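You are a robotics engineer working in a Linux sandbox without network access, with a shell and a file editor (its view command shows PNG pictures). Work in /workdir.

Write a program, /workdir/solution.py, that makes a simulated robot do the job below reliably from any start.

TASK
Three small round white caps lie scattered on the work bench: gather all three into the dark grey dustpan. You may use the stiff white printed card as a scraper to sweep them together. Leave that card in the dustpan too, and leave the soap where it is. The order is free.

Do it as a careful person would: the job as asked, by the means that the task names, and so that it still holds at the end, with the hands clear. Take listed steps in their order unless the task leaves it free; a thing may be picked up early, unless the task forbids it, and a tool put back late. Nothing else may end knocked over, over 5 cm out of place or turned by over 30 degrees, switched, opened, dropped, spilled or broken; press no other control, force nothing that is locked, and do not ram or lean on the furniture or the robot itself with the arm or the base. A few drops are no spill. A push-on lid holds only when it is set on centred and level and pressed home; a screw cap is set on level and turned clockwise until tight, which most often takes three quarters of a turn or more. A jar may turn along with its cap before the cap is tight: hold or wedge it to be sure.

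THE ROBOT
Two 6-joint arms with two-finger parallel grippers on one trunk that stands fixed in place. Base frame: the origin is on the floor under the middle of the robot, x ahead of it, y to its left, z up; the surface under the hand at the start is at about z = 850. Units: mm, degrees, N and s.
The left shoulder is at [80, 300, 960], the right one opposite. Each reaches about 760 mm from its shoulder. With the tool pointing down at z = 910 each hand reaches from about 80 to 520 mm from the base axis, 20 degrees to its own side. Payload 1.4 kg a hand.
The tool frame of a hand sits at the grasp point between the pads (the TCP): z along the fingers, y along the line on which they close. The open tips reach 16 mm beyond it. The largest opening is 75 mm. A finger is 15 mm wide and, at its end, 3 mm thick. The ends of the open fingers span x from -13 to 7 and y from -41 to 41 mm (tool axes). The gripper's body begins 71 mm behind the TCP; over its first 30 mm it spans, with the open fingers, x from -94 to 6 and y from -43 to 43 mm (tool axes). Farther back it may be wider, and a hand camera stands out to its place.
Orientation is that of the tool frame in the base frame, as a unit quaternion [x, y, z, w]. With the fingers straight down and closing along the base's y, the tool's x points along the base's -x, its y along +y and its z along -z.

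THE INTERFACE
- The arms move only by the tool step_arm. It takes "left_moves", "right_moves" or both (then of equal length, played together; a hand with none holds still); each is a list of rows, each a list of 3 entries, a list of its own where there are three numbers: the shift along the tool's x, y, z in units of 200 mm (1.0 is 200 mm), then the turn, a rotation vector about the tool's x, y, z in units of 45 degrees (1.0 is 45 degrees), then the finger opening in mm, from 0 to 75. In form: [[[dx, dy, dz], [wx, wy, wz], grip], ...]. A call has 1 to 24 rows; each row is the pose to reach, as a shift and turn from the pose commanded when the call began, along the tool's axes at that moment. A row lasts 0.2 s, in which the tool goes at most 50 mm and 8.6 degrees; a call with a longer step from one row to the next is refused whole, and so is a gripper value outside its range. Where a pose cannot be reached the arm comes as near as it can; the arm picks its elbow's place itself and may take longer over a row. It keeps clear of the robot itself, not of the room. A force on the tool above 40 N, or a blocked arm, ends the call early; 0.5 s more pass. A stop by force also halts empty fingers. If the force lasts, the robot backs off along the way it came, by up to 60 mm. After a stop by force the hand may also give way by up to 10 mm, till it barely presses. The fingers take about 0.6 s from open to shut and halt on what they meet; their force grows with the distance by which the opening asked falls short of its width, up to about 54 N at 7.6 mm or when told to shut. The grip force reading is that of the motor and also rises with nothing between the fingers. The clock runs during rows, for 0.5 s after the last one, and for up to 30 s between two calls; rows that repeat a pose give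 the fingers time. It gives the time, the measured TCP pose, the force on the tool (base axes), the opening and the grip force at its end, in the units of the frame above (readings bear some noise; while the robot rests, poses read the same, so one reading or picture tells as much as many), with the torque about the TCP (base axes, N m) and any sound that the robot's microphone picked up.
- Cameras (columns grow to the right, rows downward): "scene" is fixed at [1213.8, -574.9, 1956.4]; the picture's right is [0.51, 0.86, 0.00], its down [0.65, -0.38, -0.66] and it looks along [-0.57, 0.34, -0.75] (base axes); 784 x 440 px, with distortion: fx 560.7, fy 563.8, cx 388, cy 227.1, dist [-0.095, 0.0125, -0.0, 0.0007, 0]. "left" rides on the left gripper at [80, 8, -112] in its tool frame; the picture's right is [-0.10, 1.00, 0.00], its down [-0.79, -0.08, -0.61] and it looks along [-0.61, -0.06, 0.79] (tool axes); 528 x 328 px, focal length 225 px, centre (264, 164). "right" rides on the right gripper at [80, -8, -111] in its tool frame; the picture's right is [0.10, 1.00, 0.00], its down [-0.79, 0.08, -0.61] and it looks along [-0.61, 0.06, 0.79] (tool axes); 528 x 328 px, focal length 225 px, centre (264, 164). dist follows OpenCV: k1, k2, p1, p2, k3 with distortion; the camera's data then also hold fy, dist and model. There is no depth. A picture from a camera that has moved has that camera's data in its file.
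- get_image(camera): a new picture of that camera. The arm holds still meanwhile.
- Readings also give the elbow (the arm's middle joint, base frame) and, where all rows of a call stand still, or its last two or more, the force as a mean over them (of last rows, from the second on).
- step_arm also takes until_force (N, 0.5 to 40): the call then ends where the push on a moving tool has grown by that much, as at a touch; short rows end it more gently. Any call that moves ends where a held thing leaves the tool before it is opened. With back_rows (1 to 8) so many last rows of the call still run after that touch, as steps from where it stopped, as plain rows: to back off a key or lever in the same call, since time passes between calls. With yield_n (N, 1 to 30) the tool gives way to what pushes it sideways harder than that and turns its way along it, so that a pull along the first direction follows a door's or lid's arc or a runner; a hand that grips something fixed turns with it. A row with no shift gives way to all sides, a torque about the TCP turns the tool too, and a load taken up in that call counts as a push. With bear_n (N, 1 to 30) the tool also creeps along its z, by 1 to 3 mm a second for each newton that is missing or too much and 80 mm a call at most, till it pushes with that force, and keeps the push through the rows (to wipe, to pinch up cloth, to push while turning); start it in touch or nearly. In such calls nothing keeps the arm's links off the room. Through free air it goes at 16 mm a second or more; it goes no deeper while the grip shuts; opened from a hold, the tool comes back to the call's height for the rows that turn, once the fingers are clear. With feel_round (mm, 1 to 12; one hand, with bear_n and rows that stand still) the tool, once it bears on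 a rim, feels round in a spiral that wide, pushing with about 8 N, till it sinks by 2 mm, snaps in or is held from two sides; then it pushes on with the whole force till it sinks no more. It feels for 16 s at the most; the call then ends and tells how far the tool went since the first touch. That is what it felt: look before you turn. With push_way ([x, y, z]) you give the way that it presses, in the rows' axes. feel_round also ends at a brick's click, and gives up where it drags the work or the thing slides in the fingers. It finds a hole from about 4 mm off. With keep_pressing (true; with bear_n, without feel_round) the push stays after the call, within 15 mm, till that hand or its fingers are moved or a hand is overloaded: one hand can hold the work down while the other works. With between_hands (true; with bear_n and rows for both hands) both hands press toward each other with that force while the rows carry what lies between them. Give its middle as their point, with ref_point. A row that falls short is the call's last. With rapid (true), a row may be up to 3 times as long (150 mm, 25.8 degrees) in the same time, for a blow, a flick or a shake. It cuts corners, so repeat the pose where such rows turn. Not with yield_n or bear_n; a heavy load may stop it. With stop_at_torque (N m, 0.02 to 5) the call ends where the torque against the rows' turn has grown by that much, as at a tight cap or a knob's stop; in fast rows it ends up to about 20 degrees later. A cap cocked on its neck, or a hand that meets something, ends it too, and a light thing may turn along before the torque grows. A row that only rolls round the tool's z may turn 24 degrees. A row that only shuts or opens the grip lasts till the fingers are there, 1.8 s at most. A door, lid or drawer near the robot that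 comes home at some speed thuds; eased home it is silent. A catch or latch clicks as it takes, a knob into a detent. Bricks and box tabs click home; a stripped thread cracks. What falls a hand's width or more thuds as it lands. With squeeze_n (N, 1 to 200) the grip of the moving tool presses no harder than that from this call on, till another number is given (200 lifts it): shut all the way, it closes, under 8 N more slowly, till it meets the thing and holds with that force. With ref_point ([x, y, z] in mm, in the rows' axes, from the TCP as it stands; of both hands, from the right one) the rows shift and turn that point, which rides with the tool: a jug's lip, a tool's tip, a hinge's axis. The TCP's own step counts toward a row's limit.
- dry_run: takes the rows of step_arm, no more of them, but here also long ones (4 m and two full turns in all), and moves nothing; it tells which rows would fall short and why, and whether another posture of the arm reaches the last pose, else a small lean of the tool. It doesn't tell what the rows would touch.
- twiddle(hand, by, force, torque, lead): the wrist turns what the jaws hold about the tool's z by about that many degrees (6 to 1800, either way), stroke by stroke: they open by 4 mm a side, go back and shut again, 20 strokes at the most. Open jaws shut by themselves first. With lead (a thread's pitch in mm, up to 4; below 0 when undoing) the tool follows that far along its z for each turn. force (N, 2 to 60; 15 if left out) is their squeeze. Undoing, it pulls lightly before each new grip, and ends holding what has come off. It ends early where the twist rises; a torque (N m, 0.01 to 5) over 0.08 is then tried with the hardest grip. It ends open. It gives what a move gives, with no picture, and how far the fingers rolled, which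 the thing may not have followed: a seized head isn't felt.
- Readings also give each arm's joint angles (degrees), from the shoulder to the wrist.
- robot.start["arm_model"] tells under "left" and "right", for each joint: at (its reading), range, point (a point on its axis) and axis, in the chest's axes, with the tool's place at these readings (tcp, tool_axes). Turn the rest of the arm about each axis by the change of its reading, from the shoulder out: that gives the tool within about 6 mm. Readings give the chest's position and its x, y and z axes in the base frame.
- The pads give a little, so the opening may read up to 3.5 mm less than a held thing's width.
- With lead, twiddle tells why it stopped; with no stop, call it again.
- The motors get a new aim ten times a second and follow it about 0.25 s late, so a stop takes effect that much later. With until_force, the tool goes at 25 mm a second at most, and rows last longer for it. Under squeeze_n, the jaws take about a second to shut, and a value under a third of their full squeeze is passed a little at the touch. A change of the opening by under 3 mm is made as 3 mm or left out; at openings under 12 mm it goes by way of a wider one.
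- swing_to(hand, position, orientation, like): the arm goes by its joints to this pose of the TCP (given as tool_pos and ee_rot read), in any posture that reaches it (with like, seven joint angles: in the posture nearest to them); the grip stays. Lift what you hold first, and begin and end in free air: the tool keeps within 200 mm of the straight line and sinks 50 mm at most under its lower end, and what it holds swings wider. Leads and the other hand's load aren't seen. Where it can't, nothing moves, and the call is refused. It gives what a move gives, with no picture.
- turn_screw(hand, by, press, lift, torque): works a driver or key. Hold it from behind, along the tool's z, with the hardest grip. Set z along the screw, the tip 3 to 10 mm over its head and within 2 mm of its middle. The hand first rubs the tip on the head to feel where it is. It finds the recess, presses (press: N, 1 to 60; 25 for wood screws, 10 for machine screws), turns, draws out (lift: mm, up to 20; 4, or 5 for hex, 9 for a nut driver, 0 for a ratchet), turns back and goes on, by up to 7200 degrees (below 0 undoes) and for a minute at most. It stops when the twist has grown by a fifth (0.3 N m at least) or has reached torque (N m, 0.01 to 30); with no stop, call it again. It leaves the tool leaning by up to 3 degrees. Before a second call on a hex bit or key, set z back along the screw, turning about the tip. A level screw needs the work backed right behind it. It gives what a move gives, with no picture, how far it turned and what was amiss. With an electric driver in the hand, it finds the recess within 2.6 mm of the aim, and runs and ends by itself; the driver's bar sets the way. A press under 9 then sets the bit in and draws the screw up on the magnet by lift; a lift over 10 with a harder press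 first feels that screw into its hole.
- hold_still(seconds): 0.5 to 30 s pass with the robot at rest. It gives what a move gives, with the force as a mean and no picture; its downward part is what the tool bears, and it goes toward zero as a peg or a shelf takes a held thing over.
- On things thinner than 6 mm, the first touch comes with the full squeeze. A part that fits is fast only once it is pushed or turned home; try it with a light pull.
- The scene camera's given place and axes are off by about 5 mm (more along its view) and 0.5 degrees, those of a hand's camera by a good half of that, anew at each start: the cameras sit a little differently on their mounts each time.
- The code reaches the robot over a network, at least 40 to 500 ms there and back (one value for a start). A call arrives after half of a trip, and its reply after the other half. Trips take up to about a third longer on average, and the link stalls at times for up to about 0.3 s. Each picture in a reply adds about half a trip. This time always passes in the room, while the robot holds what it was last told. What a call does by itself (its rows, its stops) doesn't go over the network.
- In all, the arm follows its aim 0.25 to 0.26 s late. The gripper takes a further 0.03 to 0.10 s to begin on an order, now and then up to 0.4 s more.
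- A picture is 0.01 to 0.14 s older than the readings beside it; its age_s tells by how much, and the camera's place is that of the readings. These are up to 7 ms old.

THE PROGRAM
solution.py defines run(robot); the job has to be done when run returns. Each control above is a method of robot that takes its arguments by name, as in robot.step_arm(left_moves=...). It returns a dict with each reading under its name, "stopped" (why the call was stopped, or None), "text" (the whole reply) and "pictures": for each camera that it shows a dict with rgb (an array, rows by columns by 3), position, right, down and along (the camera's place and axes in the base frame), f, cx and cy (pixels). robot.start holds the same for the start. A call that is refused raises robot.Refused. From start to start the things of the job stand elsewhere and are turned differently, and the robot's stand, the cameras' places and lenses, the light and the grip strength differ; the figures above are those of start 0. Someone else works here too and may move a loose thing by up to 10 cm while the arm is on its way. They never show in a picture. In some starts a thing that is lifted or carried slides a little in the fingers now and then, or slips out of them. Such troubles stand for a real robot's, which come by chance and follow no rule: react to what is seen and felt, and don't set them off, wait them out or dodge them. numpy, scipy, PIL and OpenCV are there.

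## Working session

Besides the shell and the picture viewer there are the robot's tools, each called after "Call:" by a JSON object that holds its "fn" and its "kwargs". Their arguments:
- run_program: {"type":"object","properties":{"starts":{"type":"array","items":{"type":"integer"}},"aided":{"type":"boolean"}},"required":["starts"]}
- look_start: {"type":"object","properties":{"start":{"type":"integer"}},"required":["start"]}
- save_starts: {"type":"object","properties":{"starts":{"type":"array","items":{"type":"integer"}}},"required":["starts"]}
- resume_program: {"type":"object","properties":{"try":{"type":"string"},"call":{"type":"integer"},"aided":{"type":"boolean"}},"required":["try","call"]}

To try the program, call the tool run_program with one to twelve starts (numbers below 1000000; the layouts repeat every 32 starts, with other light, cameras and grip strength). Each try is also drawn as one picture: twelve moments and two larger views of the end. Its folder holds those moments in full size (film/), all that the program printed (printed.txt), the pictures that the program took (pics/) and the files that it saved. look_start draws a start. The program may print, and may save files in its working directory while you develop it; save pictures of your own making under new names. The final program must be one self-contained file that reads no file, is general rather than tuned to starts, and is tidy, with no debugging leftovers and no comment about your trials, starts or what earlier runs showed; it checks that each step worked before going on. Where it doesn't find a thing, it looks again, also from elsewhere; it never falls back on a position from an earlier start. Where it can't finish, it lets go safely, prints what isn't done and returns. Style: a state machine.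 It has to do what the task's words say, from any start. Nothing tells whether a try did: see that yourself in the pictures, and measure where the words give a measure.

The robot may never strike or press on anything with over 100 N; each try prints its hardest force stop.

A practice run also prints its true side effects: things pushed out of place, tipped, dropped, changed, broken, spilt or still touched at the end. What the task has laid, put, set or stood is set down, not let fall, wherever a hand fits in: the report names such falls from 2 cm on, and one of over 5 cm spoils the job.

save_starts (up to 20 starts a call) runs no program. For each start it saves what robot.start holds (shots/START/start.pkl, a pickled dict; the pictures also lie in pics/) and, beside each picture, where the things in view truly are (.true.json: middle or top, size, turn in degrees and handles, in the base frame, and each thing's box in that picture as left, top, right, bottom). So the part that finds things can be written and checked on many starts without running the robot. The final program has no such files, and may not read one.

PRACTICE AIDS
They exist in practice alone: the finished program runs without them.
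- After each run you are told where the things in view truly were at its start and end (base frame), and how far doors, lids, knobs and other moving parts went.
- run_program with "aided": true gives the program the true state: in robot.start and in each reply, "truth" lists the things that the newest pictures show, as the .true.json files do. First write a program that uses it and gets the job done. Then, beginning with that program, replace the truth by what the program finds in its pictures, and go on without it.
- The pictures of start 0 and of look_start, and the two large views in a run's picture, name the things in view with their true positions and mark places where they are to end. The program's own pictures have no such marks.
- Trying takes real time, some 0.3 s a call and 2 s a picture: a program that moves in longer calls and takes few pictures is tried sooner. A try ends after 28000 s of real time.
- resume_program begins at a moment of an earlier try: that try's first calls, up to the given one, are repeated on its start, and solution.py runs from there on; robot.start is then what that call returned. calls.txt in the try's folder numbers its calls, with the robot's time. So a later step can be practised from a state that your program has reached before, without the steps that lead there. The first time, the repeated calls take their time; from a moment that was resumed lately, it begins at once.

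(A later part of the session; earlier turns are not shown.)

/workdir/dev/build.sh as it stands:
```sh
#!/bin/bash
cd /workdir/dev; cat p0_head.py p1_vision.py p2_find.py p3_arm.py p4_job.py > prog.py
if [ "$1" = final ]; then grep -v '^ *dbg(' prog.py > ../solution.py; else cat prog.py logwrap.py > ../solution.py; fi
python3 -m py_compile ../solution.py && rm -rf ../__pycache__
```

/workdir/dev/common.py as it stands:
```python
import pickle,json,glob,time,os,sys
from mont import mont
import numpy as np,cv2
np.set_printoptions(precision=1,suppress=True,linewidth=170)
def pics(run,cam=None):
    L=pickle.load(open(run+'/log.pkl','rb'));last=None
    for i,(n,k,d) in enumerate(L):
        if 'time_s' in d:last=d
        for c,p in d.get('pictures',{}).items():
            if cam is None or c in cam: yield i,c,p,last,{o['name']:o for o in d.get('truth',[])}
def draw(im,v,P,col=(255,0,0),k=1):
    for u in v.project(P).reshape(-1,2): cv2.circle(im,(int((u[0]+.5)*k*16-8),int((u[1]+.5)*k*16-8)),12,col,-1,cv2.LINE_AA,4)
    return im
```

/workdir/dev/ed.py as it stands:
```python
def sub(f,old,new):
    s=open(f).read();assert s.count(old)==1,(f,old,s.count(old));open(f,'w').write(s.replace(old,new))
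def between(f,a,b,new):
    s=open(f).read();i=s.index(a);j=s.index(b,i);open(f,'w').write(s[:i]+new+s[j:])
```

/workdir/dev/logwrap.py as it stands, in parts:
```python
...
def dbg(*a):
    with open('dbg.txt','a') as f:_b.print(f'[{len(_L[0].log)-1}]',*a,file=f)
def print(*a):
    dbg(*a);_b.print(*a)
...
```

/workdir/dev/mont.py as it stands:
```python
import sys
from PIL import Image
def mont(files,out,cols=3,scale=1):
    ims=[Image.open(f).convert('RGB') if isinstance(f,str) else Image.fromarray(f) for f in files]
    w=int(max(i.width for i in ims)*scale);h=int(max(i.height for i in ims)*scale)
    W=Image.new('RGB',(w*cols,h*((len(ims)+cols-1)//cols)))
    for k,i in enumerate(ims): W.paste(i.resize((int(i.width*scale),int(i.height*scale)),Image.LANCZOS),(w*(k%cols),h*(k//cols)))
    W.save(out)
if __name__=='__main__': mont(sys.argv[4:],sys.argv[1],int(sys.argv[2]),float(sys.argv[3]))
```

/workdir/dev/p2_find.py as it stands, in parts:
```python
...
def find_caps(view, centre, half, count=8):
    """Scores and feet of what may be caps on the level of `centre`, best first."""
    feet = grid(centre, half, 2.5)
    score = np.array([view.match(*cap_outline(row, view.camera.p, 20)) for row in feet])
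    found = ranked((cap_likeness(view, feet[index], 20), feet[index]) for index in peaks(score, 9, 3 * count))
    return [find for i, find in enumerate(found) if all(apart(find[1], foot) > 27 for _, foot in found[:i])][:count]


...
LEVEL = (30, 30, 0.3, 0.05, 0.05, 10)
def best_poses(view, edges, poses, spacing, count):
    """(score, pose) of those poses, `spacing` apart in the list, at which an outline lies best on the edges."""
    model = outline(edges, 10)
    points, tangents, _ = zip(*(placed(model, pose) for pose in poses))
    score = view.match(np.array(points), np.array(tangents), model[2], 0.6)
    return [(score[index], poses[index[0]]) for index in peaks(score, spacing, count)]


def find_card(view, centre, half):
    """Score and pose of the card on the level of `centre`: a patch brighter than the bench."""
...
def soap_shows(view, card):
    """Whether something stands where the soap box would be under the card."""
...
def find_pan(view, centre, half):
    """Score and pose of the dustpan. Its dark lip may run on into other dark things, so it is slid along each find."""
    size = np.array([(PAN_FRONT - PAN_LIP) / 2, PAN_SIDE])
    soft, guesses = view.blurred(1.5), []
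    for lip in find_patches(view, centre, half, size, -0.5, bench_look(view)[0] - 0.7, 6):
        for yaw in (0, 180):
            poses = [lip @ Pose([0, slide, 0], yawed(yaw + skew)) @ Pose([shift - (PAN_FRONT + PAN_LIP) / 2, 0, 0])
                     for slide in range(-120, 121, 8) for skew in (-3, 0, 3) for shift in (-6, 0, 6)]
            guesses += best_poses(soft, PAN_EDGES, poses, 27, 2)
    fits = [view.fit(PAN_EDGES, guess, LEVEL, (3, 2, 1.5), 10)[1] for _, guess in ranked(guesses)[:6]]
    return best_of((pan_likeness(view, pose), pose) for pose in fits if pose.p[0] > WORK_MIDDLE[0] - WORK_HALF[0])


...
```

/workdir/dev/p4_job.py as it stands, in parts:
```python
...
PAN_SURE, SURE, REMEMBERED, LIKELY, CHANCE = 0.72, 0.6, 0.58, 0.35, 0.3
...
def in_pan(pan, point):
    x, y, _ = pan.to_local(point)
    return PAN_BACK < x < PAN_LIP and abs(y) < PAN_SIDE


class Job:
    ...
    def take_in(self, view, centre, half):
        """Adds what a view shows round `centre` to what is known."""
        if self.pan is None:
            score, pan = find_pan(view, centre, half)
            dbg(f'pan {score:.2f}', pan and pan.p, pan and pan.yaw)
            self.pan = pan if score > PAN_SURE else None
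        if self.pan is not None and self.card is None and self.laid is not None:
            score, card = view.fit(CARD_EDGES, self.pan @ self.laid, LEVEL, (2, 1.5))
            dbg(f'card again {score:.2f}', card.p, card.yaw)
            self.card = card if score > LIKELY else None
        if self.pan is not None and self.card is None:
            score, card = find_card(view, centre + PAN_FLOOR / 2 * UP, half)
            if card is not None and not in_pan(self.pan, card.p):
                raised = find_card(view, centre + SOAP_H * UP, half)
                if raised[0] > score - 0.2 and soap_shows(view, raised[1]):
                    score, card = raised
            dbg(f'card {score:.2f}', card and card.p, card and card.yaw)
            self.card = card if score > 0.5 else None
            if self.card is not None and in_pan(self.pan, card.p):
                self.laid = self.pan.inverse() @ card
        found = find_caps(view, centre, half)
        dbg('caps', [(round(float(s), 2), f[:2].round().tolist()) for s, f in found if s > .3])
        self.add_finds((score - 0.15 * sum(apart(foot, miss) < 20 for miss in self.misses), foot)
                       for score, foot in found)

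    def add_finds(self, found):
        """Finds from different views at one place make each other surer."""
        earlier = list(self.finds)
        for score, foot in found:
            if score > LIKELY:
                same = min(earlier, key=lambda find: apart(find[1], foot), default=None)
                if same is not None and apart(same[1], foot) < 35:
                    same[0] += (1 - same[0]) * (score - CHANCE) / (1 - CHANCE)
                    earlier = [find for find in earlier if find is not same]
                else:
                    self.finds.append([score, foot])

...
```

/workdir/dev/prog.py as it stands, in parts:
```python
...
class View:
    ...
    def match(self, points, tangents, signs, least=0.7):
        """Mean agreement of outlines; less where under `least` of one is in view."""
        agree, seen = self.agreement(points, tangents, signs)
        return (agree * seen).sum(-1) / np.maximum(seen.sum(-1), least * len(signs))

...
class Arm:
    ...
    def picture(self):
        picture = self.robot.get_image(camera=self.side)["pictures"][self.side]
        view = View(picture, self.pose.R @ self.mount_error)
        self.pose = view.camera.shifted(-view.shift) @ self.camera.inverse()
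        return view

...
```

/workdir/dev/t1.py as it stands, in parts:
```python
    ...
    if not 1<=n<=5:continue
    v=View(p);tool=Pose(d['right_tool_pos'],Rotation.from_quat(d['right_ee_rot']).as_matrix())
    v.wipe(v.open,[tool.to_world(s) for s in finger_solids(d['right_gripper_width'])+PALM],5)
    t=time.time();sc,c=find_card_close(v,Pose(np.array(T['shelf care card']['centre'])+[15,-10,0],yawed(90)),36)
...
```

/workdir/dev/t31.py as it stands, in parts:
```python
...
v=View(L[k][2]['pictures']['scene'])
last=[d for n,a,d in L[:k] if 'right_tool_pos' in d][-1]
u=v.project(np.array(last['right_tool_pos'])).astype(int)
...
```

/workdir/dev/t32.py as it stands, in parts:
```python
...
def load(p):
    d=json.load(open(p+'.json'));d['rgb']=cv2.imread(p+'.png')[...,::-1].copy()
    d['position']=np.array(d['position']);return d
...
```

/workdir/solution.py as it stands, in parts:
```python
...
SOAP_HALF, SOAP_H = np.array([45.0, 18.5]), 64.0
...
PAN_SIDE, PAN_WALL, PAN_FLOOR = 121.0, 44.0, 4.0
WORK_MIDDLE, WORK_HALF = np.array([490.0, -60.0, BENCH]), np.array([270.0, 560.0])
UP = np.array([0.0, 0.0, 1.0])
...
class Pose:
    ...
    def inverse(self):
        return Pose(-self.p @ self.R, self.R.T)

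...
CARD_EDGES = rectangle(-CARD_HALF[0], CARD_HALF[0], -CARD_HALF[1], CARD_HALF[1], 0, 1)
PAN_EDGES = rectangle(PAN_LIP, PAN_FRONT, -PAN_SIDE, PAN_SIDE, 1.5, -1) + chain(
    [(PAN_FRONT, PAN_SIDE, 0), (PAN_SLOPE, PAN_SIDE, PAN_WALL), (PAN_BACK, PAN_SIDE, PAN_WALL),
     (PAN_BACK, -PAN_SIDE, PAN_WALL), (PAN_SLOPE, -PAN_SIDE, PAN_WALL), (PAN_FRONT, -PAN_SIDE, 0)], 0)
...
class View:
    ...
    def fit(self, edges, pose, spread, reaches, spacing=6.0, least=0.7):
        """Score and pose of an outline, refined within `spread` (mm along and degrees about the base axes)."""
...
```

View /tmp/m.png

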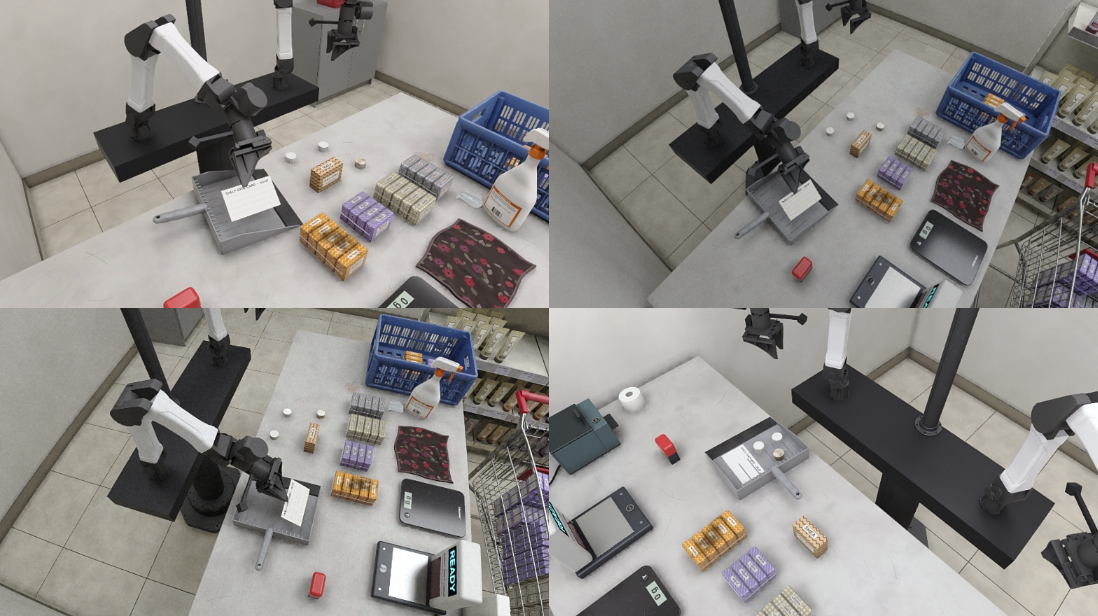

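```bash
cd /workdir/dev; python3 - <<'E'
from ed import *
sub('p2_find.py',"for skew in (-3, 0, 3) for shift in (-6, 0, 6)]\n            guesses += best_poses(soft, PAN_EDGES, poses, 27, 2)","for skew in range(-6, 7, 3) for shift in (-6, 0, 6)]\n            guesses += best_poses(soft, PAN_EDGES, poses, 45, 2)")
sub('p2_find.py',"view.fit(PAN_EDGES, guess, LEVEL, (3, 2, 1.5), 10)","view.fit(PAN_EDGES, guess, LEVEL, (6, 4, 3, 2, 1.5), 10)")
between('p4_job.py',"            self.pan = pan if score > PAN_SURE else None","        found = find_caps(view, centre, half)",'''            if score > PAN_SURE:
                self.pan = pan
                self.card = self.card_seen(self.view, WORK_MIDDLE, WORK_HALF)
        if self.pan is not None and self.card is None and view is not self.view:
            self.card = self.card_seen(view, centre, half)
''')
sub('p4_job.py','''    def add_finds(self, found):''','''    def card_seen(self, view, centre, half):
        """The card's pose as a view shows it, or None. Once it lies in the pan, caps may hide some of it."""
        if self.laid is not None:
            score, card = view.fit(CARD_EDGES, self.pan @ self.laid, LEVEL, (2, 1.5))
            dbg(f'card again {score:.2f}', card.p, card.yaw)
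            if score > LIKELY:
                return card
        score, card = find_card(view, centre + PAN_FLOOR / 2 * UP, half)
        if card is not None and not in_pan(self.pan, card.p):
            raised = find_card(view, centre + SOAP_H * UP, half)
            if raised[0] > score - 0.2 and soap_shows(view, raised[1]):
                score, card = raised
        dbg(f'card {score:.2f}', card and card.p, card and card.yaw)
        if score < 0.5:
            return None
        if in_pan(self.pan, card.p):
            self.laid = self.pan.inverse() @ card
        return card

    def add_finds(self, found):''')
E
./build.sh; cat >> ../solution.py <<'E'
_fp=find_pan;_n=[0]
def find_pan(view,centre,half):
    if view.lens is not None:
        _n[0]+=1
        if _n[0] in (1,2,4):return 0.,None
    return _fp(view,centre,half)
E
sed -n '/def take_in/,/def card_seen/p' p4_job.py | grep -v dbg
```

```text
    def take_in(self, view, centre, half):
        """Adds what a view shows round `centre` to what is known."""
        if self.pan is None:
            score, pan = find_pan(view, centre, half)
            if score > PAN_SURE:
                self.pan = pan
                self.card = self.card_seen(self.view, WORK_MIDDLE, WORK_HALF)
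        if self.pan is not None and self.card is None and view is not self.view:
            self.card = self.card_seen(view, centre, half)
        found = find_caps(view, centre, half)
        self.add_finds((score - 0.15 * sum(apart(foot, miss) < 20 for miss in self.misses), foot)
                       for score, foot in found)

    def card_seen(self, view, centre, half):
```

Call:
{"fn": "run_program", "kwargs": {"starts": [135,137,136]}}

```text
start 135: the program ran to its end; ended at 282 s after 200 calls; force stops 0; side effects: none; picture: runs/028_start135/film.png
truly, at the start (base frame, mm): lime shampoo cap middle [410.0, 20.0, 860.0], turned 90.0 degrees; dustpan middle [454.0, -257.0, 882.0], turned 89.0 degrees; gummy bottle cap middle [560.0, 170.0, 860.0], turned 90.0 degrees; musk shampoo cap middle [430.0, 140.0, 860.0], turned 90.0 degrees; shelf care card middle [550.0, 30.0, 914.0], turned 90.0 degrees; shea soap box middle [550.0, 30.0, 882.0], turned 90.0 degrees; self-inking stamp middle [670.0, -470.0, 894.0], turned -90.0 degrees; stamp's sprung foot middle [670.0, -470.0, 869.0], slid to -0.0 (shut 0.0, open 12.0); dusty rose soap pack middle [730.0, 245.0, 879.0], turned 90.0 degrees; sticky herbal soap pack middle [730.0, -130.0, 878.0], turned 90.0 degrees; dusty lemon soap pack middle [740.0, 130.0, 878.0], turned 90.0 degrees; dusty aqua soap pack middle [720.0, 0.0, 878.0], turned 90.0 degrees
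truly, at the end (base frame, mm): lime shampoo cap middle [405.0, -222.0, 864.0], turned 59.0 degrees; dustpan middle [456.0, -258.0, 882.0], turned 89.0 degrees; gummy bottle cap middle [534.0, -240.0, 864.0], turned 76.0 degrees; musk shampoo cap middle [544.0, -186.0, 864.0], turned 24.0 degrees; shelf care card middle [471.0, -172.0, 856.0], turned 91.0 degrees
truly, parts that move: stamp's sprung foot slides from 0 (shut) to 12 (open) mm: -0 at the start, -0 to -0 on the way, -0 at the end; spray bottle trigger turns from 0 (shut) to 20 (open) degrees: -0 at the start, -0 to -0 on the way, -0 at the end; scan key slides from 0 (shut) to 2 (open) mm: -0 at the start, -0 to -0 on the way, -0 at the end; kitchen scale tare button slides from 0 (shut) to 2 (open) mm: -0 at the start, -0 to -0 on the way, -0 at the end
Done: the three caps and the card lie in the dustpan.

start 137: the program ran to its end; ended at 291 s after 176 calls; force stops 1, the hardest at 40 N; side effects: dustpan was pushed out of place; stamp was pushed out of place; label roll was pushed out of place; picture: runs/028_start137/film.png
truly, at the start (base frame, mm): lime shampoo cap middle [360.0, 20.0, 860.0], turned 90.0 degrees; dustpan middle [431.0, -234.0, 882.0], turned -95.0 degrees; gummy bottle cap middle [510.0, 170.0, 860.0], turned 90.0 degrees; musk shampoo cap middle [380.0, 140.0, 860.0], turned 90.0 degrees; shelf care card middle [500.0, 30.0, 914.0], turned 90.0 degrees; self-inking stamp middle [620.0, -470.0, 894.0], turned -90.0 degrees; stamp's sprung foot middle [620.0, -470.0, 869.0], slid to -0.0 (shut 0.0, open 12.0); dusty rose soap pack middle [680.0, 245.0, 879.0], turned 90.0 degrees; shea soap box middle [500.0, 30.0, 882.0], turned 90.0 degrees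; sticky herbal soap pack middle [680.0, -130.0, 878.0], turned 90.0 degrees; dusty lemon soap pack middle [690.0, 130.0, 878.0], turned 90.0 degrees; dusty aqua soap pack middle [670.0, 0.0, 878.0], turned 90.0 degrees; scan key middle [800.0, -370.0, 879.0], slid to -0.0 (shut 0.0, open 2.0)
truly, at the end (base frame, mm): lime shampoo cap middle [540.0, -720.0, 864.0], turned 121.0 degrees; dustpan middle [486.0, -698.0, 882.0], turned -15.0 degrees; gummy bottle cap middle [510.0, 170.0, 860.0], turned 90.0 degrees; musk shampoo cap middle [379.0, 137.0, 860.0], turned 92.0 degrees; shelf care card middle [551.0, -657.0, 854.0], turned 162.0 degrees
truly, parts that move: stamp's sprung foot slides from 0 (shut) to 12 (open) mm: -0 at the start, -0 to -0 on the way, -0 at the end; scan key slides from 0 (shut) to 2 (open) mm: -0 at the start, -0 to -0 on the way, -0 at the end; kitchen scale tare button slides from 0 (shut) to 2 (open) mm: -0 at the start, -0 to -0 on the way, -0 at the end; spray bottle trigger turns from 0 (shut) to 20 (open) degrees: -0 at the start, -0 to -0 on the way, -0 at the end; print key slides from 0 (shut) to 2 (open) mm: -0 at the start, -0 to -0 on the way, -0 at the end; label printer lid turns from 0 (shut) to 105 (open) degrees: -0 at the start, -0 to -0 on the way, -0 at the end
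search: a pose is out of reach
search: a pose is out of reach
follow_pan: the dustpan is not where it was
put_back: stopped in row 2 (right hand): the force on the tool passed its limit at 40 N (the readings are from after the stop); the commanded pose is now the measured one
Not done: the dustpan was not found.

start 136: the program ran to its end; ended at 282 s after 187 calls; force stops 0; side effects: none; picture: runs/028_start136/film.png
truly, at the start (base frame, mm): lime shampoo cap middle [460.0, 170.0, 860.0], turned 90.0 degrees; dustpan middle [508.0, -281.0, 882.0], turned 73.0 degrees; gummy bottle cap middle [610.0, 320.0, 860.0], turned 90.0 degrees; musk shampoo cap middle [480.0, 290.0, 860.0], turned 90.0 degrees; shelf care card middle [600.0, 180.0, 914.0], turned 90.0 degrees; shea soap box middle [600.0, 180.0, 882.0], turned 90.0 degrees; dusty lemon soap pack middle [790.0, 280.0, 878.0], turned 90.0 degrees; dusty rose soap pack middle [780.0, 395.0, 879.0], turned 90.0 degrees; dusty aqua soap pack middle [770.0, 150.0, 878.0], turned 90.0 degrees; self-inking stamp middle [720.0, -320.0, 894.0], turned -90.0 degrees; stamp's sprung foot middle [720.0, -320.0, 869.0], slid to -0.0 (shut 0.0, open 12.0)
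truly, at the end (base frame, mm): lime shampoo cap middle [485.0, -201.0, 864.0], turned 52.0 degrees; dustpan middle [506.0, -280.0, 882.0], turned 73.0 degrees; gummy bottle cap middle [446.0, -246.0, 864.0], turned 68.0 degrees; musk shampoo cap middle [580.0, -262.0, 864.0], turned 20.0 degrees; shelf care card middle [537.0, -238.0, 854.0], turned 68.0 degrees
truly, parts that move: stamp's sprung foot slides from 0 (shut) to 12 (open) mm: -0 at the start, -0 to -0 on the way, -0 at the end; print key slides from 0 (shut) to 2 (open) mm: -0 at the start, -0 to -0 on the way, -0 at the end; label printer lid turns from 0 (shut) to 105 (open) degrees: -0 at the start, -0 to -0 on the way, -0 at the end; scan key slides from 0 (shut) to 2 (open) mm: -0 at the start, -0 to -0 on the way, -0 at the end; top pedestal drawer slides from 0 (shut) to 455 (open) mm: 0 at the start, 0 to 0 on the way, 0 at the end
Done: the three caps and the card lie in the dustpan.
```

```bash
cd /workdir/dev; grep -vE "sight|STATE decide" ../runs/028_start137/dbg.txt | cut -c1-170
```

```text
[0] STATE prepare
[3] mount [ 2.2 -0.4 -5.7]
[6] mount [-0.3  0.3 -2.5]
[6] STATE look_round
[7] pan 0.00 None None
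[7] caps [(0.89, [378.0, 138.0]), (0.88, [358.0, 18.0]), (0.77, [508.0, 168.0]), (0.4, [228.0, 332.0]), (0.38, [278.0, 328.0]), (0.37, [625.0, 142.0]), (0.36, [618.0, 12.
[7] STATE search
[7] search: a pose is out of reach
[7] STATE recover
[7] STATE look_round
[8] pan 0.00 None None
[8] caps [(0.89, [378.0, 138.0]), (0.88, [358.0, 18.0]), (0.76, [508.0, 168.0]), (0.41, [228.0, 332.0]), (0.39, [275.0, 330.0]), (0.38, [275.0, -122.0]), (0.37, [625.0, 1
[8] STATE search
[8] search: a pose is out of reach
[8] STATE recover
[8] STATE look_round
[9] pan 1.06 [ 421.9 -279.4  849.9] -95.58584529696282
[9] card 0.98 [498.2  26.5 914.1] 89.71594334471513
[9] caps [(0.9, [378.0, 138.0]), (0.88, [358.0, 18.0]), (0.77, [508.0, 168.0]), (0.39, [625.0, 142.0]), (0.38, [278.0, 330.0]), (0.37, [228.0, 332.0]), (0.35, [618.0, 12.
[9] STATE take_card
[9] how (3, 0, 6, -90)
[20] left behind 0.20
[20] STATE lay_card
[21] rest [20.4 28.2 58. ] [ 0.7 -0.1 -0.7] held [-3.4  0.  41. ]
[24] held 0.95 [-1.3 -0.8  0.2] [-1.5 -0.5 -0.4]
[26] down [1.6 0.6 0.9] width 0.0
[28] STATE look_round
[31] pan 0.00 None None
[31] caps [(0.9, [378.0, 138.0]), (0.88, [358.0, 18.0]), (0.76, [508.0, 168.0]), (0.4, [625.0, 142.0]), (0.39, [228.0, 332.0]), (0.38, [278.0, 330.0]), (0.38, [272.0, -12
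[31] STATE search
[34] pan 0.37 [763.1 531.7 850. ] -83.54895776833304
[34] caps [(0.39, [630.0, 232.0]), (0.37, [692.0, 150.0]), (0.36, [625.0, 265.0]), (0.35, [662.0, -158.0]), (0.34, [648.0, 145.0]), (0.34, [702.0, 85.0]), (0.34, [672.0, 
[34] STATE search
[38] pan 0.95 [ 428.9 -270.7  849.7] -94.8479219905509
[38] card 0.92 [ 472.4 -304.9  852. ] 84.71429901456798
[38] caps [(0.33, [465.0, -248.0]), (0.31, [485.0, -340.0]), (0.31, [462.0, -282.0])]
[38] STATE take_cap
[38] plan right [ 0.  46.9 20. ] [  2.3 -43.5  20. ]
[47] width 31.8 rest [ 0.9 -1.7 -0.6]
[47] STATE set_cap
[48] spot [ 409.5 -298.2  853.7] [ 29. -17.   4.] 0.31534666709511155 lift 70.0
[52] align 0.63 [  5.8 -15.3   1.1]
[54] down [ 1.1  0.5 -1.6] width 31.8
[57] set 0.78 [ 3.5  3.3 -2.6] offset [ 7.9 -7.1 -1.2]
[58] STATE look_round
[61] pan 0.98 [ 421.9 -279.4  849.9] -95.57097907889155
[61] card again 0.73 [ 471.2 -308.3  852.3] 84.2061308905489
[61] caps [(0.89, [378.0, 138.0]), (0.82, [410.0, -315.0]), (0.77, [508.0, 168.0]), (0.41, [502.0, -248.0]), (0.4, [228.0, 332.0]), (0.39, [625.0, 142.0]), (0.38, [278.0,
[61] STATE take_cap
[61] plan right [ 2.4 54.  20. ] [  1.9 -27.1  20. ]
[74] width 31.8 rest [ 1.  -3.6 -1.9]
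[74] STATE set_cap
[75] spot [ 334.5 -300.   853.9] [ 29. -85.   4.] -19.983892632842174 lift 70.0
[78] STATE follow_pan
[80] follow 0.95 [ 20.9 -90.    0. ] 20.662167304237855
[80] STATE set_cap
[81] spot [ 368.3 -419.6  854. ] [ 29. -85.   4.] -1.175956734819227 lift 70.0
[85] STATE follow_pan
[88] follow 0.94 [ 36.9 -77.9   0. ] 23.483077364309246
[88] STATE set_cap
[89] spot [ 439.5 -451.3  854. ] [-22. -34.   4.] -41.72222928951758 lift 26.0
[93] STATE follow_pan
[96] follow 0.90 [  15.9 -103.2   -0. ] 15.475499006945576
[96] STATE set_cap
[97] spot [ 448.  -578.9  854. ] [-22. -51.   4.] -15.702276010252689 lift 70.0
[101] STATE follow_pan
[104] follow 0.95 [ -3.  -67.4  -0. ] 12.111248379840085
[104] STATE set_cap
[105] spot [ 452.  -655.7  854. ] [-22. -51.   4.] -22.213242543619884 lift 48.0
[109] STATE follow_pan
[112] follow 0.68 [  25. -105.   -0.] 8.404010802079172
[112] follow_pan: the dustpan is not where it was
[112] STATE recover
[113] STATE put_back
[114] put_back: stopped in row 2 (right hand): the force on the tool passed its limit at 40 N (the readings are from after the stop); the commanded pose is now the measur
[114] STATE recover
[115] STATE put_back
[119] STATE look_round
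[122] pan 0.22 [ 600.1 -486.8  850. ] -11.774220508081028
[122] caps [(0.88, [378.0, 135.0]), (0.77, [508.0, 168.0]), (0.39, [275.0, -122.0]), (0.39, [625.0, 142.0]), (0.39, [278.0, 330.0]), (0.35, [618.0, 12.0]), (0.31, [652.0,
[122] STATE search
[125] pan 0.31 [340.1 123.6 850.1] 169.4500381312183
[125] caps [(0.44, [170.0, 10.0]), (0.41, [172.0, -70.0]), (0.38, [170.0, 128.0]), (0.35, [170.0, 158.0]), (0.35, [172.0, -105.0]), (0.33, [208.0, -5.0]), (0.33, [245.0, 
[125] STATE search
[128] pan 0.26 [317.6 191.2 850. ] 174.85970077239054
[128] caps [(0.36, [185.0, 48.0]), (0.34, [200.0, 100.0]), (0.32, [238.0, 218.0])]
[128] STATE search
[131] pan 0.34 [311.5 120.3 850. ] 166.29951067796927
[131] caps [(0.76, [368.0, 138.0]), (0.34, [175.0, 0.0]), (0.32, [168.0, 162.0]), (0.3, [232.0, 178.0])]
[131] STATE search
[134] pan 0.30 [ 551.5 -709.1  849.9] 84.91048074093538
[134] caps []
[134] STATE search
[137] pan 0.40 [ 866.5 -512.7  849.9] 146.9876720384494
[137] caps [(0.32, [502.0, -612.0]), (0.3, [602.0, -615.0])]
[137] STATE search
[140] pan 0.38 [698.3  99.8 850. ] -80.65245108375942
[140] caps [(0.8, [375.0, 142.0]), (0.52, [510.0, 178.0]), (0.34, [598.0, -142.0]), (0.33, [258.0, 78.0])]
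[140] STATE search
[143] pan 0.31 [801.   21.7 850. ] 95.0595937599307
[143] caps [(0.49, [510.0, 178.0]), (0.49, [375.0, 138.0]), (0.4, [612.0, -145.0]), (0.4, [658.0, -158.0]), (0.35, [528.0, 28.0])]
[143] STATE search
[147] pan 0.24 [396.7 129.8 850. ] -174.5801885113642
[147] caps [(0.79, [400.0, 135.0]), (0.52, [535.0, 180.0])]
[147] STATE search
[150] pan 0.54 [733.3 566.4 850. ] -66.93117305598413
[150] caps [(0.65, [530.0, 168.0]), (0.39, [662.0, 148.0]), (0.37, [635.0, 265.0]), (0.34, [660.0, 235.0]), (0.34, [572.0, -8.0]), (0.31, [725.0, 285.0]), (0.31, [708.0, 
[150] STATE search
[150] STATE look_round
[152] pan 0.22 [377.  227.7 850. ] 179.57225950870452
[152] caps [(0.88, [378.0, 135.0]), (0.76, [508.0, 168.0]), (0.39, [278.0, 330.0]), (0.38, [625.0, 142.0]), (0.38, [275.0, -122.0]), (0.34, [618.0, 12.0]), (0.34, [652.0,
[152] STATE search
[155] pan 0.16 [340.5 561.  850. ] 171.48887150059917
[155] caps [(0.78, [415.0, 150.0]), (0.33, [242.0, 500.0]), (0.33, [255.0, 465.0])]
[155] STATE search
[159] pan 0.31 [ 579.7 -704.8  850. ] 87.02482048605597
[159] caps []
[159] STATE search
[162] pan 0.38 [ 867.7 -513.8  850. ] 146.95529787072323
[162] caps []
[162] STATE search
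[165] pan 0.37 [697.2  99.9 850. ] -80.81990745530922
[165] caps [(0.5, [375.0, 142.0]), (0.43, [512.0, 178.0]), (0.31, [260.0, 78.0])]
[165] STATE search
[168] pan 0.23 [703.1 234.5 850. ] -85.08595412640466
[168] caps [(0.7, [375.0, 142.0]), (0.57, [510.0, 178.0]), (0.38, [612.0, -115.0]), (0.36, [658.0, -158.0]), (0.34, [612.0, -145.0]), (0.34, [528.0, 28.0])]
[168] STATE search
[172] pan 0.25 [396.2 130.4 850.1] -174.59713550434816
[172] caps [(0.81, [400.0, 135.0]), (0.46, [535.0, 180.0])]
[172] STATE search
[175] pan 0.53 [733.9 566.  850. ] -66.91056315499424
[175] caps [(0.6, [530.0, 168.0]), (0.38, [635.0, 265.0]), (0.37, [708.0, 145.0]), (0.35, [572.0, -10.0]), (0.33, [650.0, 238.0]), (0.33, [665.0, 112.0]), (0.31, [575.0, 
[175] STATE search
[176] Not done: the dustpan was not found.
```

View /workdir/runs/028_start137/film.png

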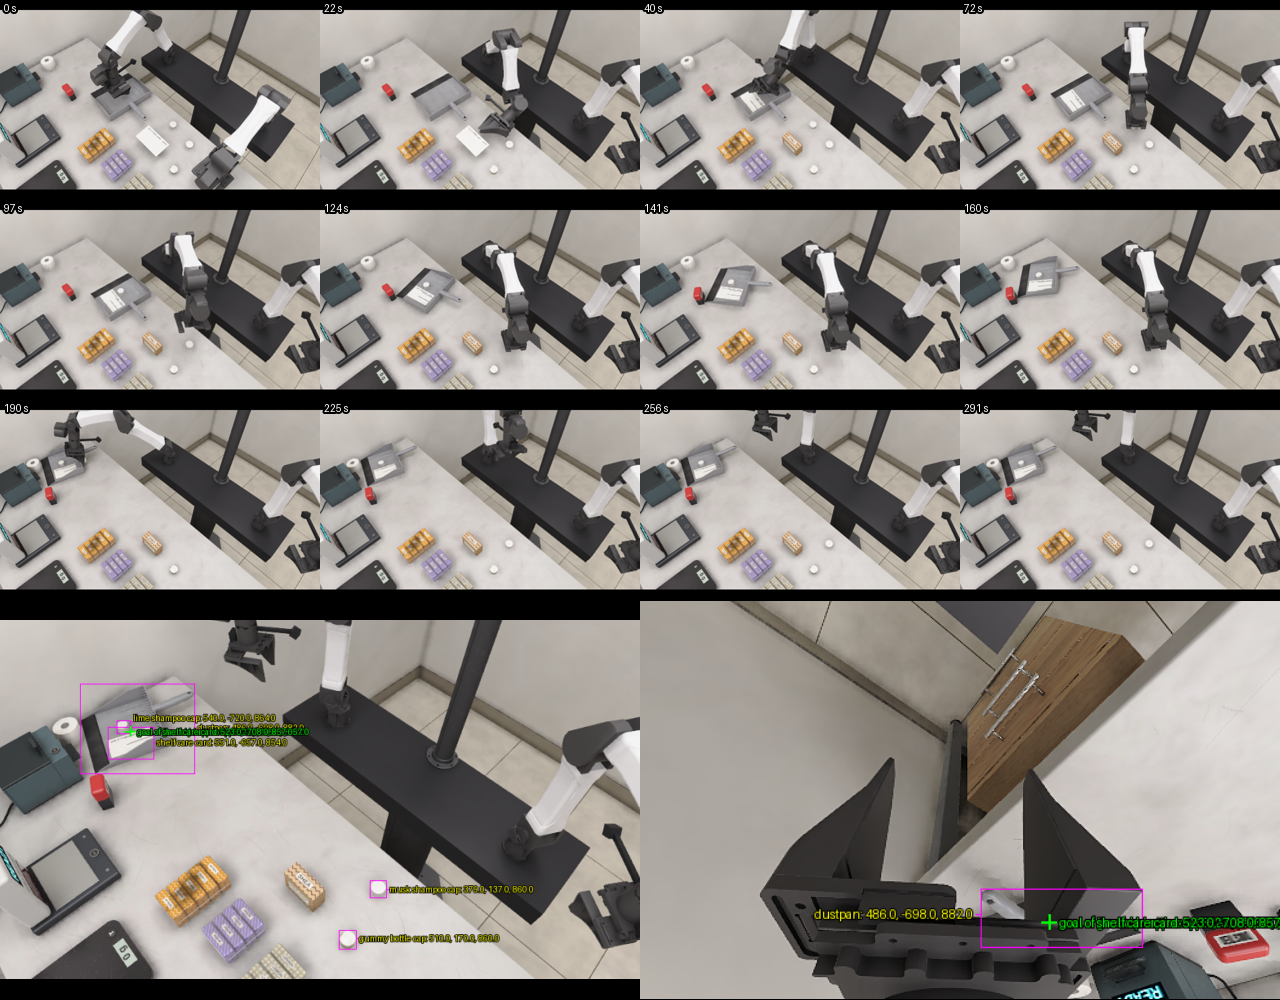

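```bash
cd /workdir/dev; grep -E "sight" ../runs/028_start137/dbg.txt | tail -7| cut -c1-120; python3 - <<'E'
from prog import *
from common import *
L=pickle.load(open('../runs/028_start137/log.pkl','rb'))
for i in list(range(62,81))+[112,113,114,115]:
    n,k,d=L[i]
    if 'right_tool_pos' in d and n!='get_image':
        R=Rotation.from_quat(d['right_ee_rot']).as_matrix()
        print(i,n,len(k.get('right_moves',[])),np.array(d['right_tool_pos']),'z',(R[:,2]*10).round(),'F',np.array(d['right_ft_force']),'w',d['right_gripper_width'],np.array(d['right_joint angles']).round())
ims=[]
for i,c,p,last,t in pics('../runs/028_start137'):
    if 70<=i<=85:
        im=p['rgb'][...,:3][...,::-1].copy();im=im[40:368,130:658].copy() if c=='scene' else im
        cv2.putText(im,str(i),(5,20),0,.7,(0,0,255),2);ims.append(im)
ims=ims[:6]
while len(ims)%3:ims.append(0*ims[0])
cv2.imwrite('/tmp/m.png',np.vstack([np.hstack(ims[i:i+3]) for i in range(0,len(ims),3)]))
E
```

```text
[43] sight 0.84 [358.3  26.9 850. ] err [ 3.   0.3 40.3]
[45] sight 0.68 [361.1  27.4 847.2] err [ 1.8 -1.8  0.7]
[64] sight 0.78 [379.5 148.2 850.8] err [-8.3 13.7 98.7]
[66] sight 0.77 [377.2 147.4 852. ] err [ 3.1  2.  39.3]
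[68] sight 0.63 [378.6 146.6 851.3] err [ 2.6 -1.2  5.1]
[70] sight 0.69 [378.8 145.9 851.6] err [-6.2 -1.3  0.9]
[72] sight 0.69 [378.7 144.8 852.4] err [ 3.  -1.3 -2.3]
62 swing_to 0 [ 362.3   99.8 1003.9] z [ 3.  4. -9.] F [-0.1  0.3 -0.3] w 50.0 [53. 35.  0. 56. 59. 89. -1.]
63 step_arm 3 [363.7 102.1 962.1] z [ 2.  3. -9.] F [4.9 7.9 2.9] w 70.0 [53. 48.  0. 40. 71. 89. -1.]
65 step_arm 6 [371.3 134.5 911.3] z [ 2.  3. -9.] F [-3.8 -6.6 -2. ] w 70.0 [54. 59.  0. 33. 68. 90.  0.]
67 step_arm 6 [375.9 144.4 878.8] z [ 2.  3. -9.] F [ 0.4 -1.4  0.9] w 70.0 [54. 61.  0. 36. 62. 90.  0.]
69 step_arm 6 [371.9 138.6 872. ] z [ 2.  3. -9.] F [-4.1 -5.4  1.1] w 70.0 [54. 60.  0. 39. 61. 90.  0.]
71 step_arm 7 [378.5 146.1 872.4] z [ 2.  3. -9.] F [-4.8 -5.5  0.8] w 70.0 [54. 63.  0. 33. 64. 90.  0.]
73 step_arm 2 [378.1 145.9 872.7] z [ 2.  3. -9.] F [5.7 6.7 3.2] w 70.0 [54. 61.  0. 38. 60. 90.  0.]
74 step_arm 2 [374.8 145.7 871.7] z [ 2.  3. -9.] F [1.  1.9 1.9] w 31.8 [55. 60.  0. 40. 59. 90.  1.]
76 step_arm 8 [374.4 143.9 910.5] z [ 2.  3. -9.] F [ 0.1  0.3 -0.8] w 31.8 [54. 68.  0. 14. 77. 90.  1.]
77 step_arm 19 [ 335.8 -289.3  914.8] z [ 3. -1. -9.] F [3.4 1.5 0.3] w 31.8 [  3.  -6.   0. 125.  42.  98.  22.]
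79 step_arm 22 [376.4 141.9 872.4] z [ 2.  3. -9.] F [5.4 5.7 1.8] w 31.8 [54. 60.  0. 39. 60. 90.  1.]
113 step_arm 2 [375.7 140.6 877.1] z [ 2.  3. -9.] F [-2.7 -5.7 -1.4] w 31.8 [54. 59.  0. 40. 60. 90.  1.]
114 step_arm 2 [377.7 142.5 872.2] z [ 2.  3. -9.] F [-0.5 -1.5 -0.4] w 31.8 [54. 59.  0. 41. 58. 90.  1.]
115 step_arm 2 [377.8 142.5 872.1] z [ 2.  3. -9.] F [-0.7 -1.6  0. ] w 31.8 [54. 59.  0. 41. 58. 90.  1.]
```

View /tmp/m.png

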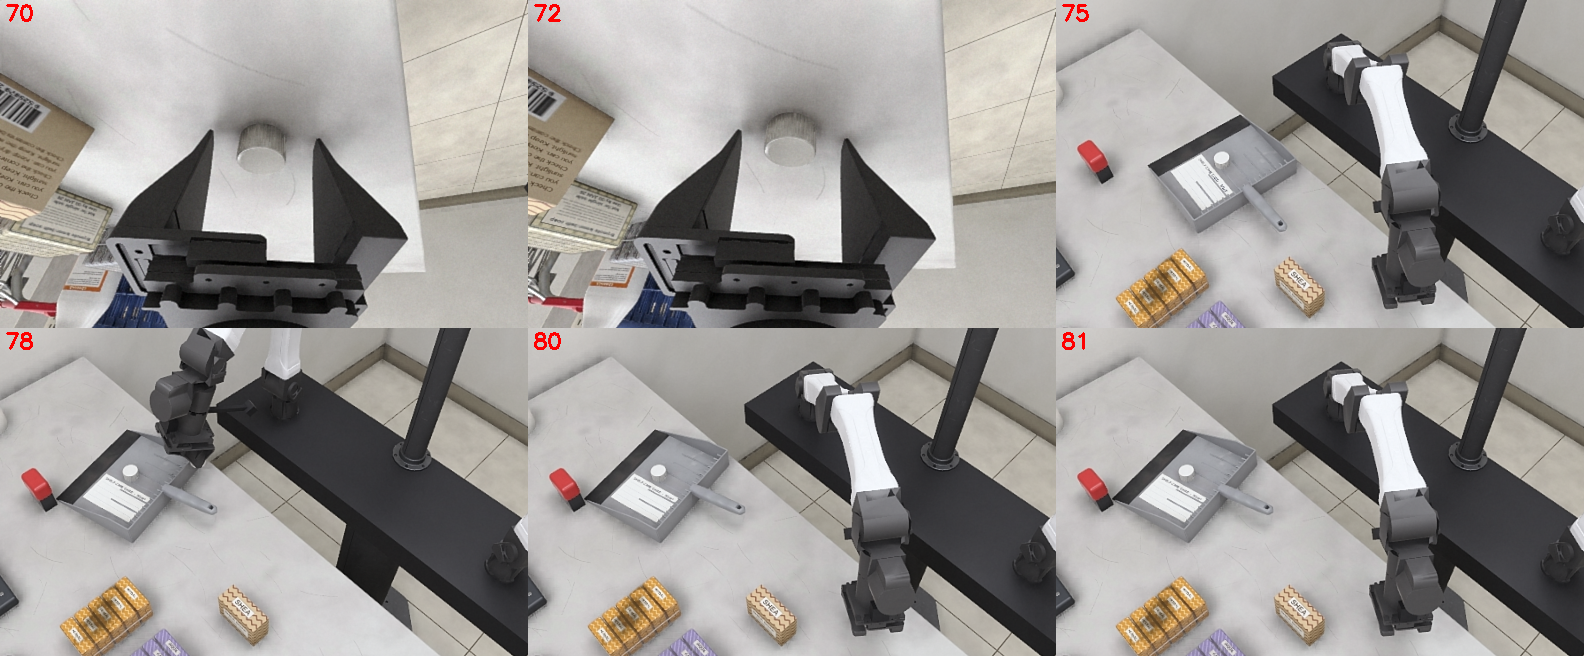

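```bash
cd /workdir/dev; python3 - <<'E'
from prog import *
from common import *
import re,collections
L=pickle.load(open('../runs/028_start137/log.pkl','rb'))
print(L[76][2].keys());print(L[76][2]['text'][:700]);print(L[76][2]['stopped'],L[76][1])
print(L[77][2]['text'][:200])
c=collections.Counter()
for r in sorted(glob.glob('../runs/0[12]*/log.pkl')):
    try:L=pickle.load(open(r,'rb'))
    except Exception as e:continue
    for i,(n,k,d) in enumerate(L):
        if n in('step_arm','swing_to'):
            t=d['text'].split('time_s')[0].strip()
            c[re.sub(r'[\d.]+','N',t)[:150]]+=1
            if 'reach' in t or 'short' in t:print(r[8:-8],i,t[:160])
print(c.most_common(12))
E
```

```text
dict_keys(['stopped', 'text', 'time_s', 'left_tool_pos', 'left_ee_rot', 'left_ft_force', 'left_torque', 'left_gripper_width', 'left_gripper_force', 'left_joint angles', 'left_elbow', 'right_tool_pos', 'right_ee_rot', 'right_ft_force', 'right_torque', 'right_gripper_width', 'right_gripper_force', 'right_joint angles', 'right_elbow', 'right hand out of reach, approached as far as the arm can', "right joints allow a turn about the tool's z of", 'chest position', 'chest axes', 'pictures'])
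time_s: 113.6
left_tool_pos: [164.0, 482.2, 999.4]
left_ee_rot: [-0.497, 0.868, 0.0, -0.005]
left_ft_force: [1.1, 1.9, 1.3]
left_torque: [0.0, 0.05, -0.03]
left_gripper_width: 74.9
left_gripper_force: 0.1
left_joint angles: [-60.0, -3.4, 0.0, 103.6, 80.4, 90.3, -0.4]
left_elbow: [61.8, 304.0, 1224.0]
right_tool_pos: [374.4, 143.9, 910.5]
right_ee_rot: [-0.446, 0.876, 0.087, 0.159]
right_ft_force: [0.1, 0.3, -0.8]
right_torque: [-0.1, 0.02, -0.03]
right_gripper_width: 31.8
right_gripper_force: 25.4
right_joint angles: [54.5, 68.3, 0.0, 13.8, 77.1, 89.6, 0.6]
right_elbow: [213.9, -83.9, 1057.9]
right hand out of reach, approached as far as the arm can: row 5 (row 5: the arm can't take that pos
None {'right_moves': [[[-0.021565686937443315, 0.0019451746877462753, -0.05385027301074353], [-0.002162614961037803, -0.003772117273299922, 0.0006128196164108597], 0.0], [[-0.043131373874886865, 0.003890349375492237, -0.10770054602148757], [-0.004325229922075563, -0.007544234546599854, 0.0012256392328219325], 0.0], [[-0.06469706081233018, 0.005835524063238512, -0.1615508190322311], [-0.0064878448831133684, -0.011316351819899772, 0.0018384588492328644], 0.0], [[-0.08626274774977384, 0.0077806987509845575, -0.2154010920429751], [-0.008650459844151135, -0.015088469093199696, 0.0024512784656438137], 0.0], [[-0.10782843468721716, 0.009725873438730832, -0.26925136505371866], [-0.010813074805188956, -0.018860586366499586, 0.003064098082054807], 0.0], [[-0.1293941216246607, 0.011671048126476796, -0.3231016380644627], [-0.01297568976622671, -0.022632703639799474, 0.0036769176984657974], 0.0], [[-0.150959808562104, 0.013616222814223068, -0.3769519110752062], [-0.015138304727264502, -0.026404820913099408, 0.004289737314876648], 0.0], [[-0.150959808562104, 0.013616222814223068, -0.3769519110752062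], [-0.015138304727264502, -0.026404820913099408, 0.004289737314876648], 0.0]]}
time_s: 118.1
left_tool_pos: [164.0, 482.1, 999.4]
left_ee_rot: [-0.497, 0.868, 0.0, -0.005]
left_ft_force: [1.1, 2.1, -0.2]
left_torque: [-0.04, 0.06, -0.02]
left_gripper_width: 74.9
left_gripper_for
[('', 10630)]
```

```bash
cd /workdir/dev; python3 - <<'E'
from prog import *
from common import *
import re,collections
L=pickle.load(open('../runs/028_start137/log.pkl','rb'))
t=L[76][2]['text'];print(t[t.index('right hand out'):])
c=collections.Counter();n_runs=0
for r in sorted(glob.glob('../runs/0[012]*/log.pkl')):
    try:L=pickle.load(open(r,'rb'))
    except Exception as e:continue
    n_runs+=1
    for i,(n,k,d) in enumerate(L):
        if n in('step_arm','swing_to'):
            for key in d:
                if not re.match('left_|right_|chest|time_s|text|stopped|pictures',key):
                    c[key]+=1
                    if 'reach' in key:print(r[8:-8],i,n,key[:5],str(d[key])[:150])
print(n_runs,c)
E
```

```text
right hand out of reach, approached as far as the arm can: row 5 (row 5: the arm can't take that pose from this posture; short by 12.0 mm and 0.0 degrees)
right joints allow a turn about the tool's z of: [20.0, -20.0]
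chest position: [-0.0, -0.1, 960.2]
chest axes: [[1.0, 0.0, 0.0], [0.0, 1.0, 0.0], [0.0, 0.0, 1.0]]Traceback (most recent call last):
  File "<stdin>", line 11, in <module>
ValueError: too many values to unpack (expected 3)
```

```bash
cd /workdir/dev; cat > t34.py <<'E'
from prog import *
from common import *
import re,collections
c=collections.Counter();n_runs=0
for r in sorted(glob.glob(sys.argv[1]+'/log.pkl')):
    try:L=pickle.load(open(r,'rb'))
    except Exception as e:continue
    if len(L[0])!=3:continue
    n_runs+=1
    for i,(n,k,d) in enumerate(L):
        if n in('step_arm','swing_to'):
            for key in d:
                if not re.match('left_|right_|chest|time_s|text|stopped|pictures',key):
                    c[key]+=1
                    if 'reach' in key:print(r[8:-8],i,n,key[:5],len(k.get(key.split()[0]+'_moves',[])),re.sub("the arm can't take that pose from this posture",'',str(d[key]))[:120])
print(n_runs,c)
E
python3 t34.py '../runs/0[012]*'
```

```text
010_start14 81 step_arm left  7 row 1 (row 1: ; short by 27.0 mm and 0.0 degrees)
010_start14 87 step_arm left  6 row 5 (row 5: ; short by 8.0 mm and 0.0 degrees)
010_start14 89 step_arm left  7 row 3 (row 3: ; short by 7.0 mm and 0.0 degrees)
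010_start14 91 step_arm left  3 row 2 (row 2: ; short by 8.0 mm and 0.0 degrees)
010_start14 99 step_arm left  9 row 1 (row 1: ; short by 22.0 mm and 0.0 degrees)
013_start100001 142 step_arm right 10 row 9 (row 9: joint 4 at its end (1 is at the shoulder); short by 5.0 mm and 0.0 degrees)
015_start100024 96 step_arm right 9 row 8 (row 8: ; short by 5.0 mm and 0.0 degrees)
015_start100024 101 step_arm right 10 row 8 (row 8: joint 3 at its end (1 is at the shoulder); short by 7.0 mm and 0.0 degrees)
015_start100024 104 step_arm right 6 row 1 (row 1: ; short by 5.0 mm and 0.0 degrees)
015_start100024 151 step_arm right 10 row 8 (row 8: ; short by 11.0 mm and 0.0 degrees)
021_start82 60 step_arm right 6 row 5 (row 5: ; short by 9.0 mm and 0.0 degrees)
028_start137 76 step_arm right 8 row 5 (row 5: ; short by 12.0 mm and 0.0 degrees)
132 Counter({"right joints allow a turn about the tool's z of": 6665, 'truth': 5534, "left joints allow a turn about the tool's z of": 2910, 'stops so far': 45, 'right hand out of reach, approached as far as the arm can': 7, 'left hand out of reach, approached as far as the arm can': 5, 'heard': 2})
```

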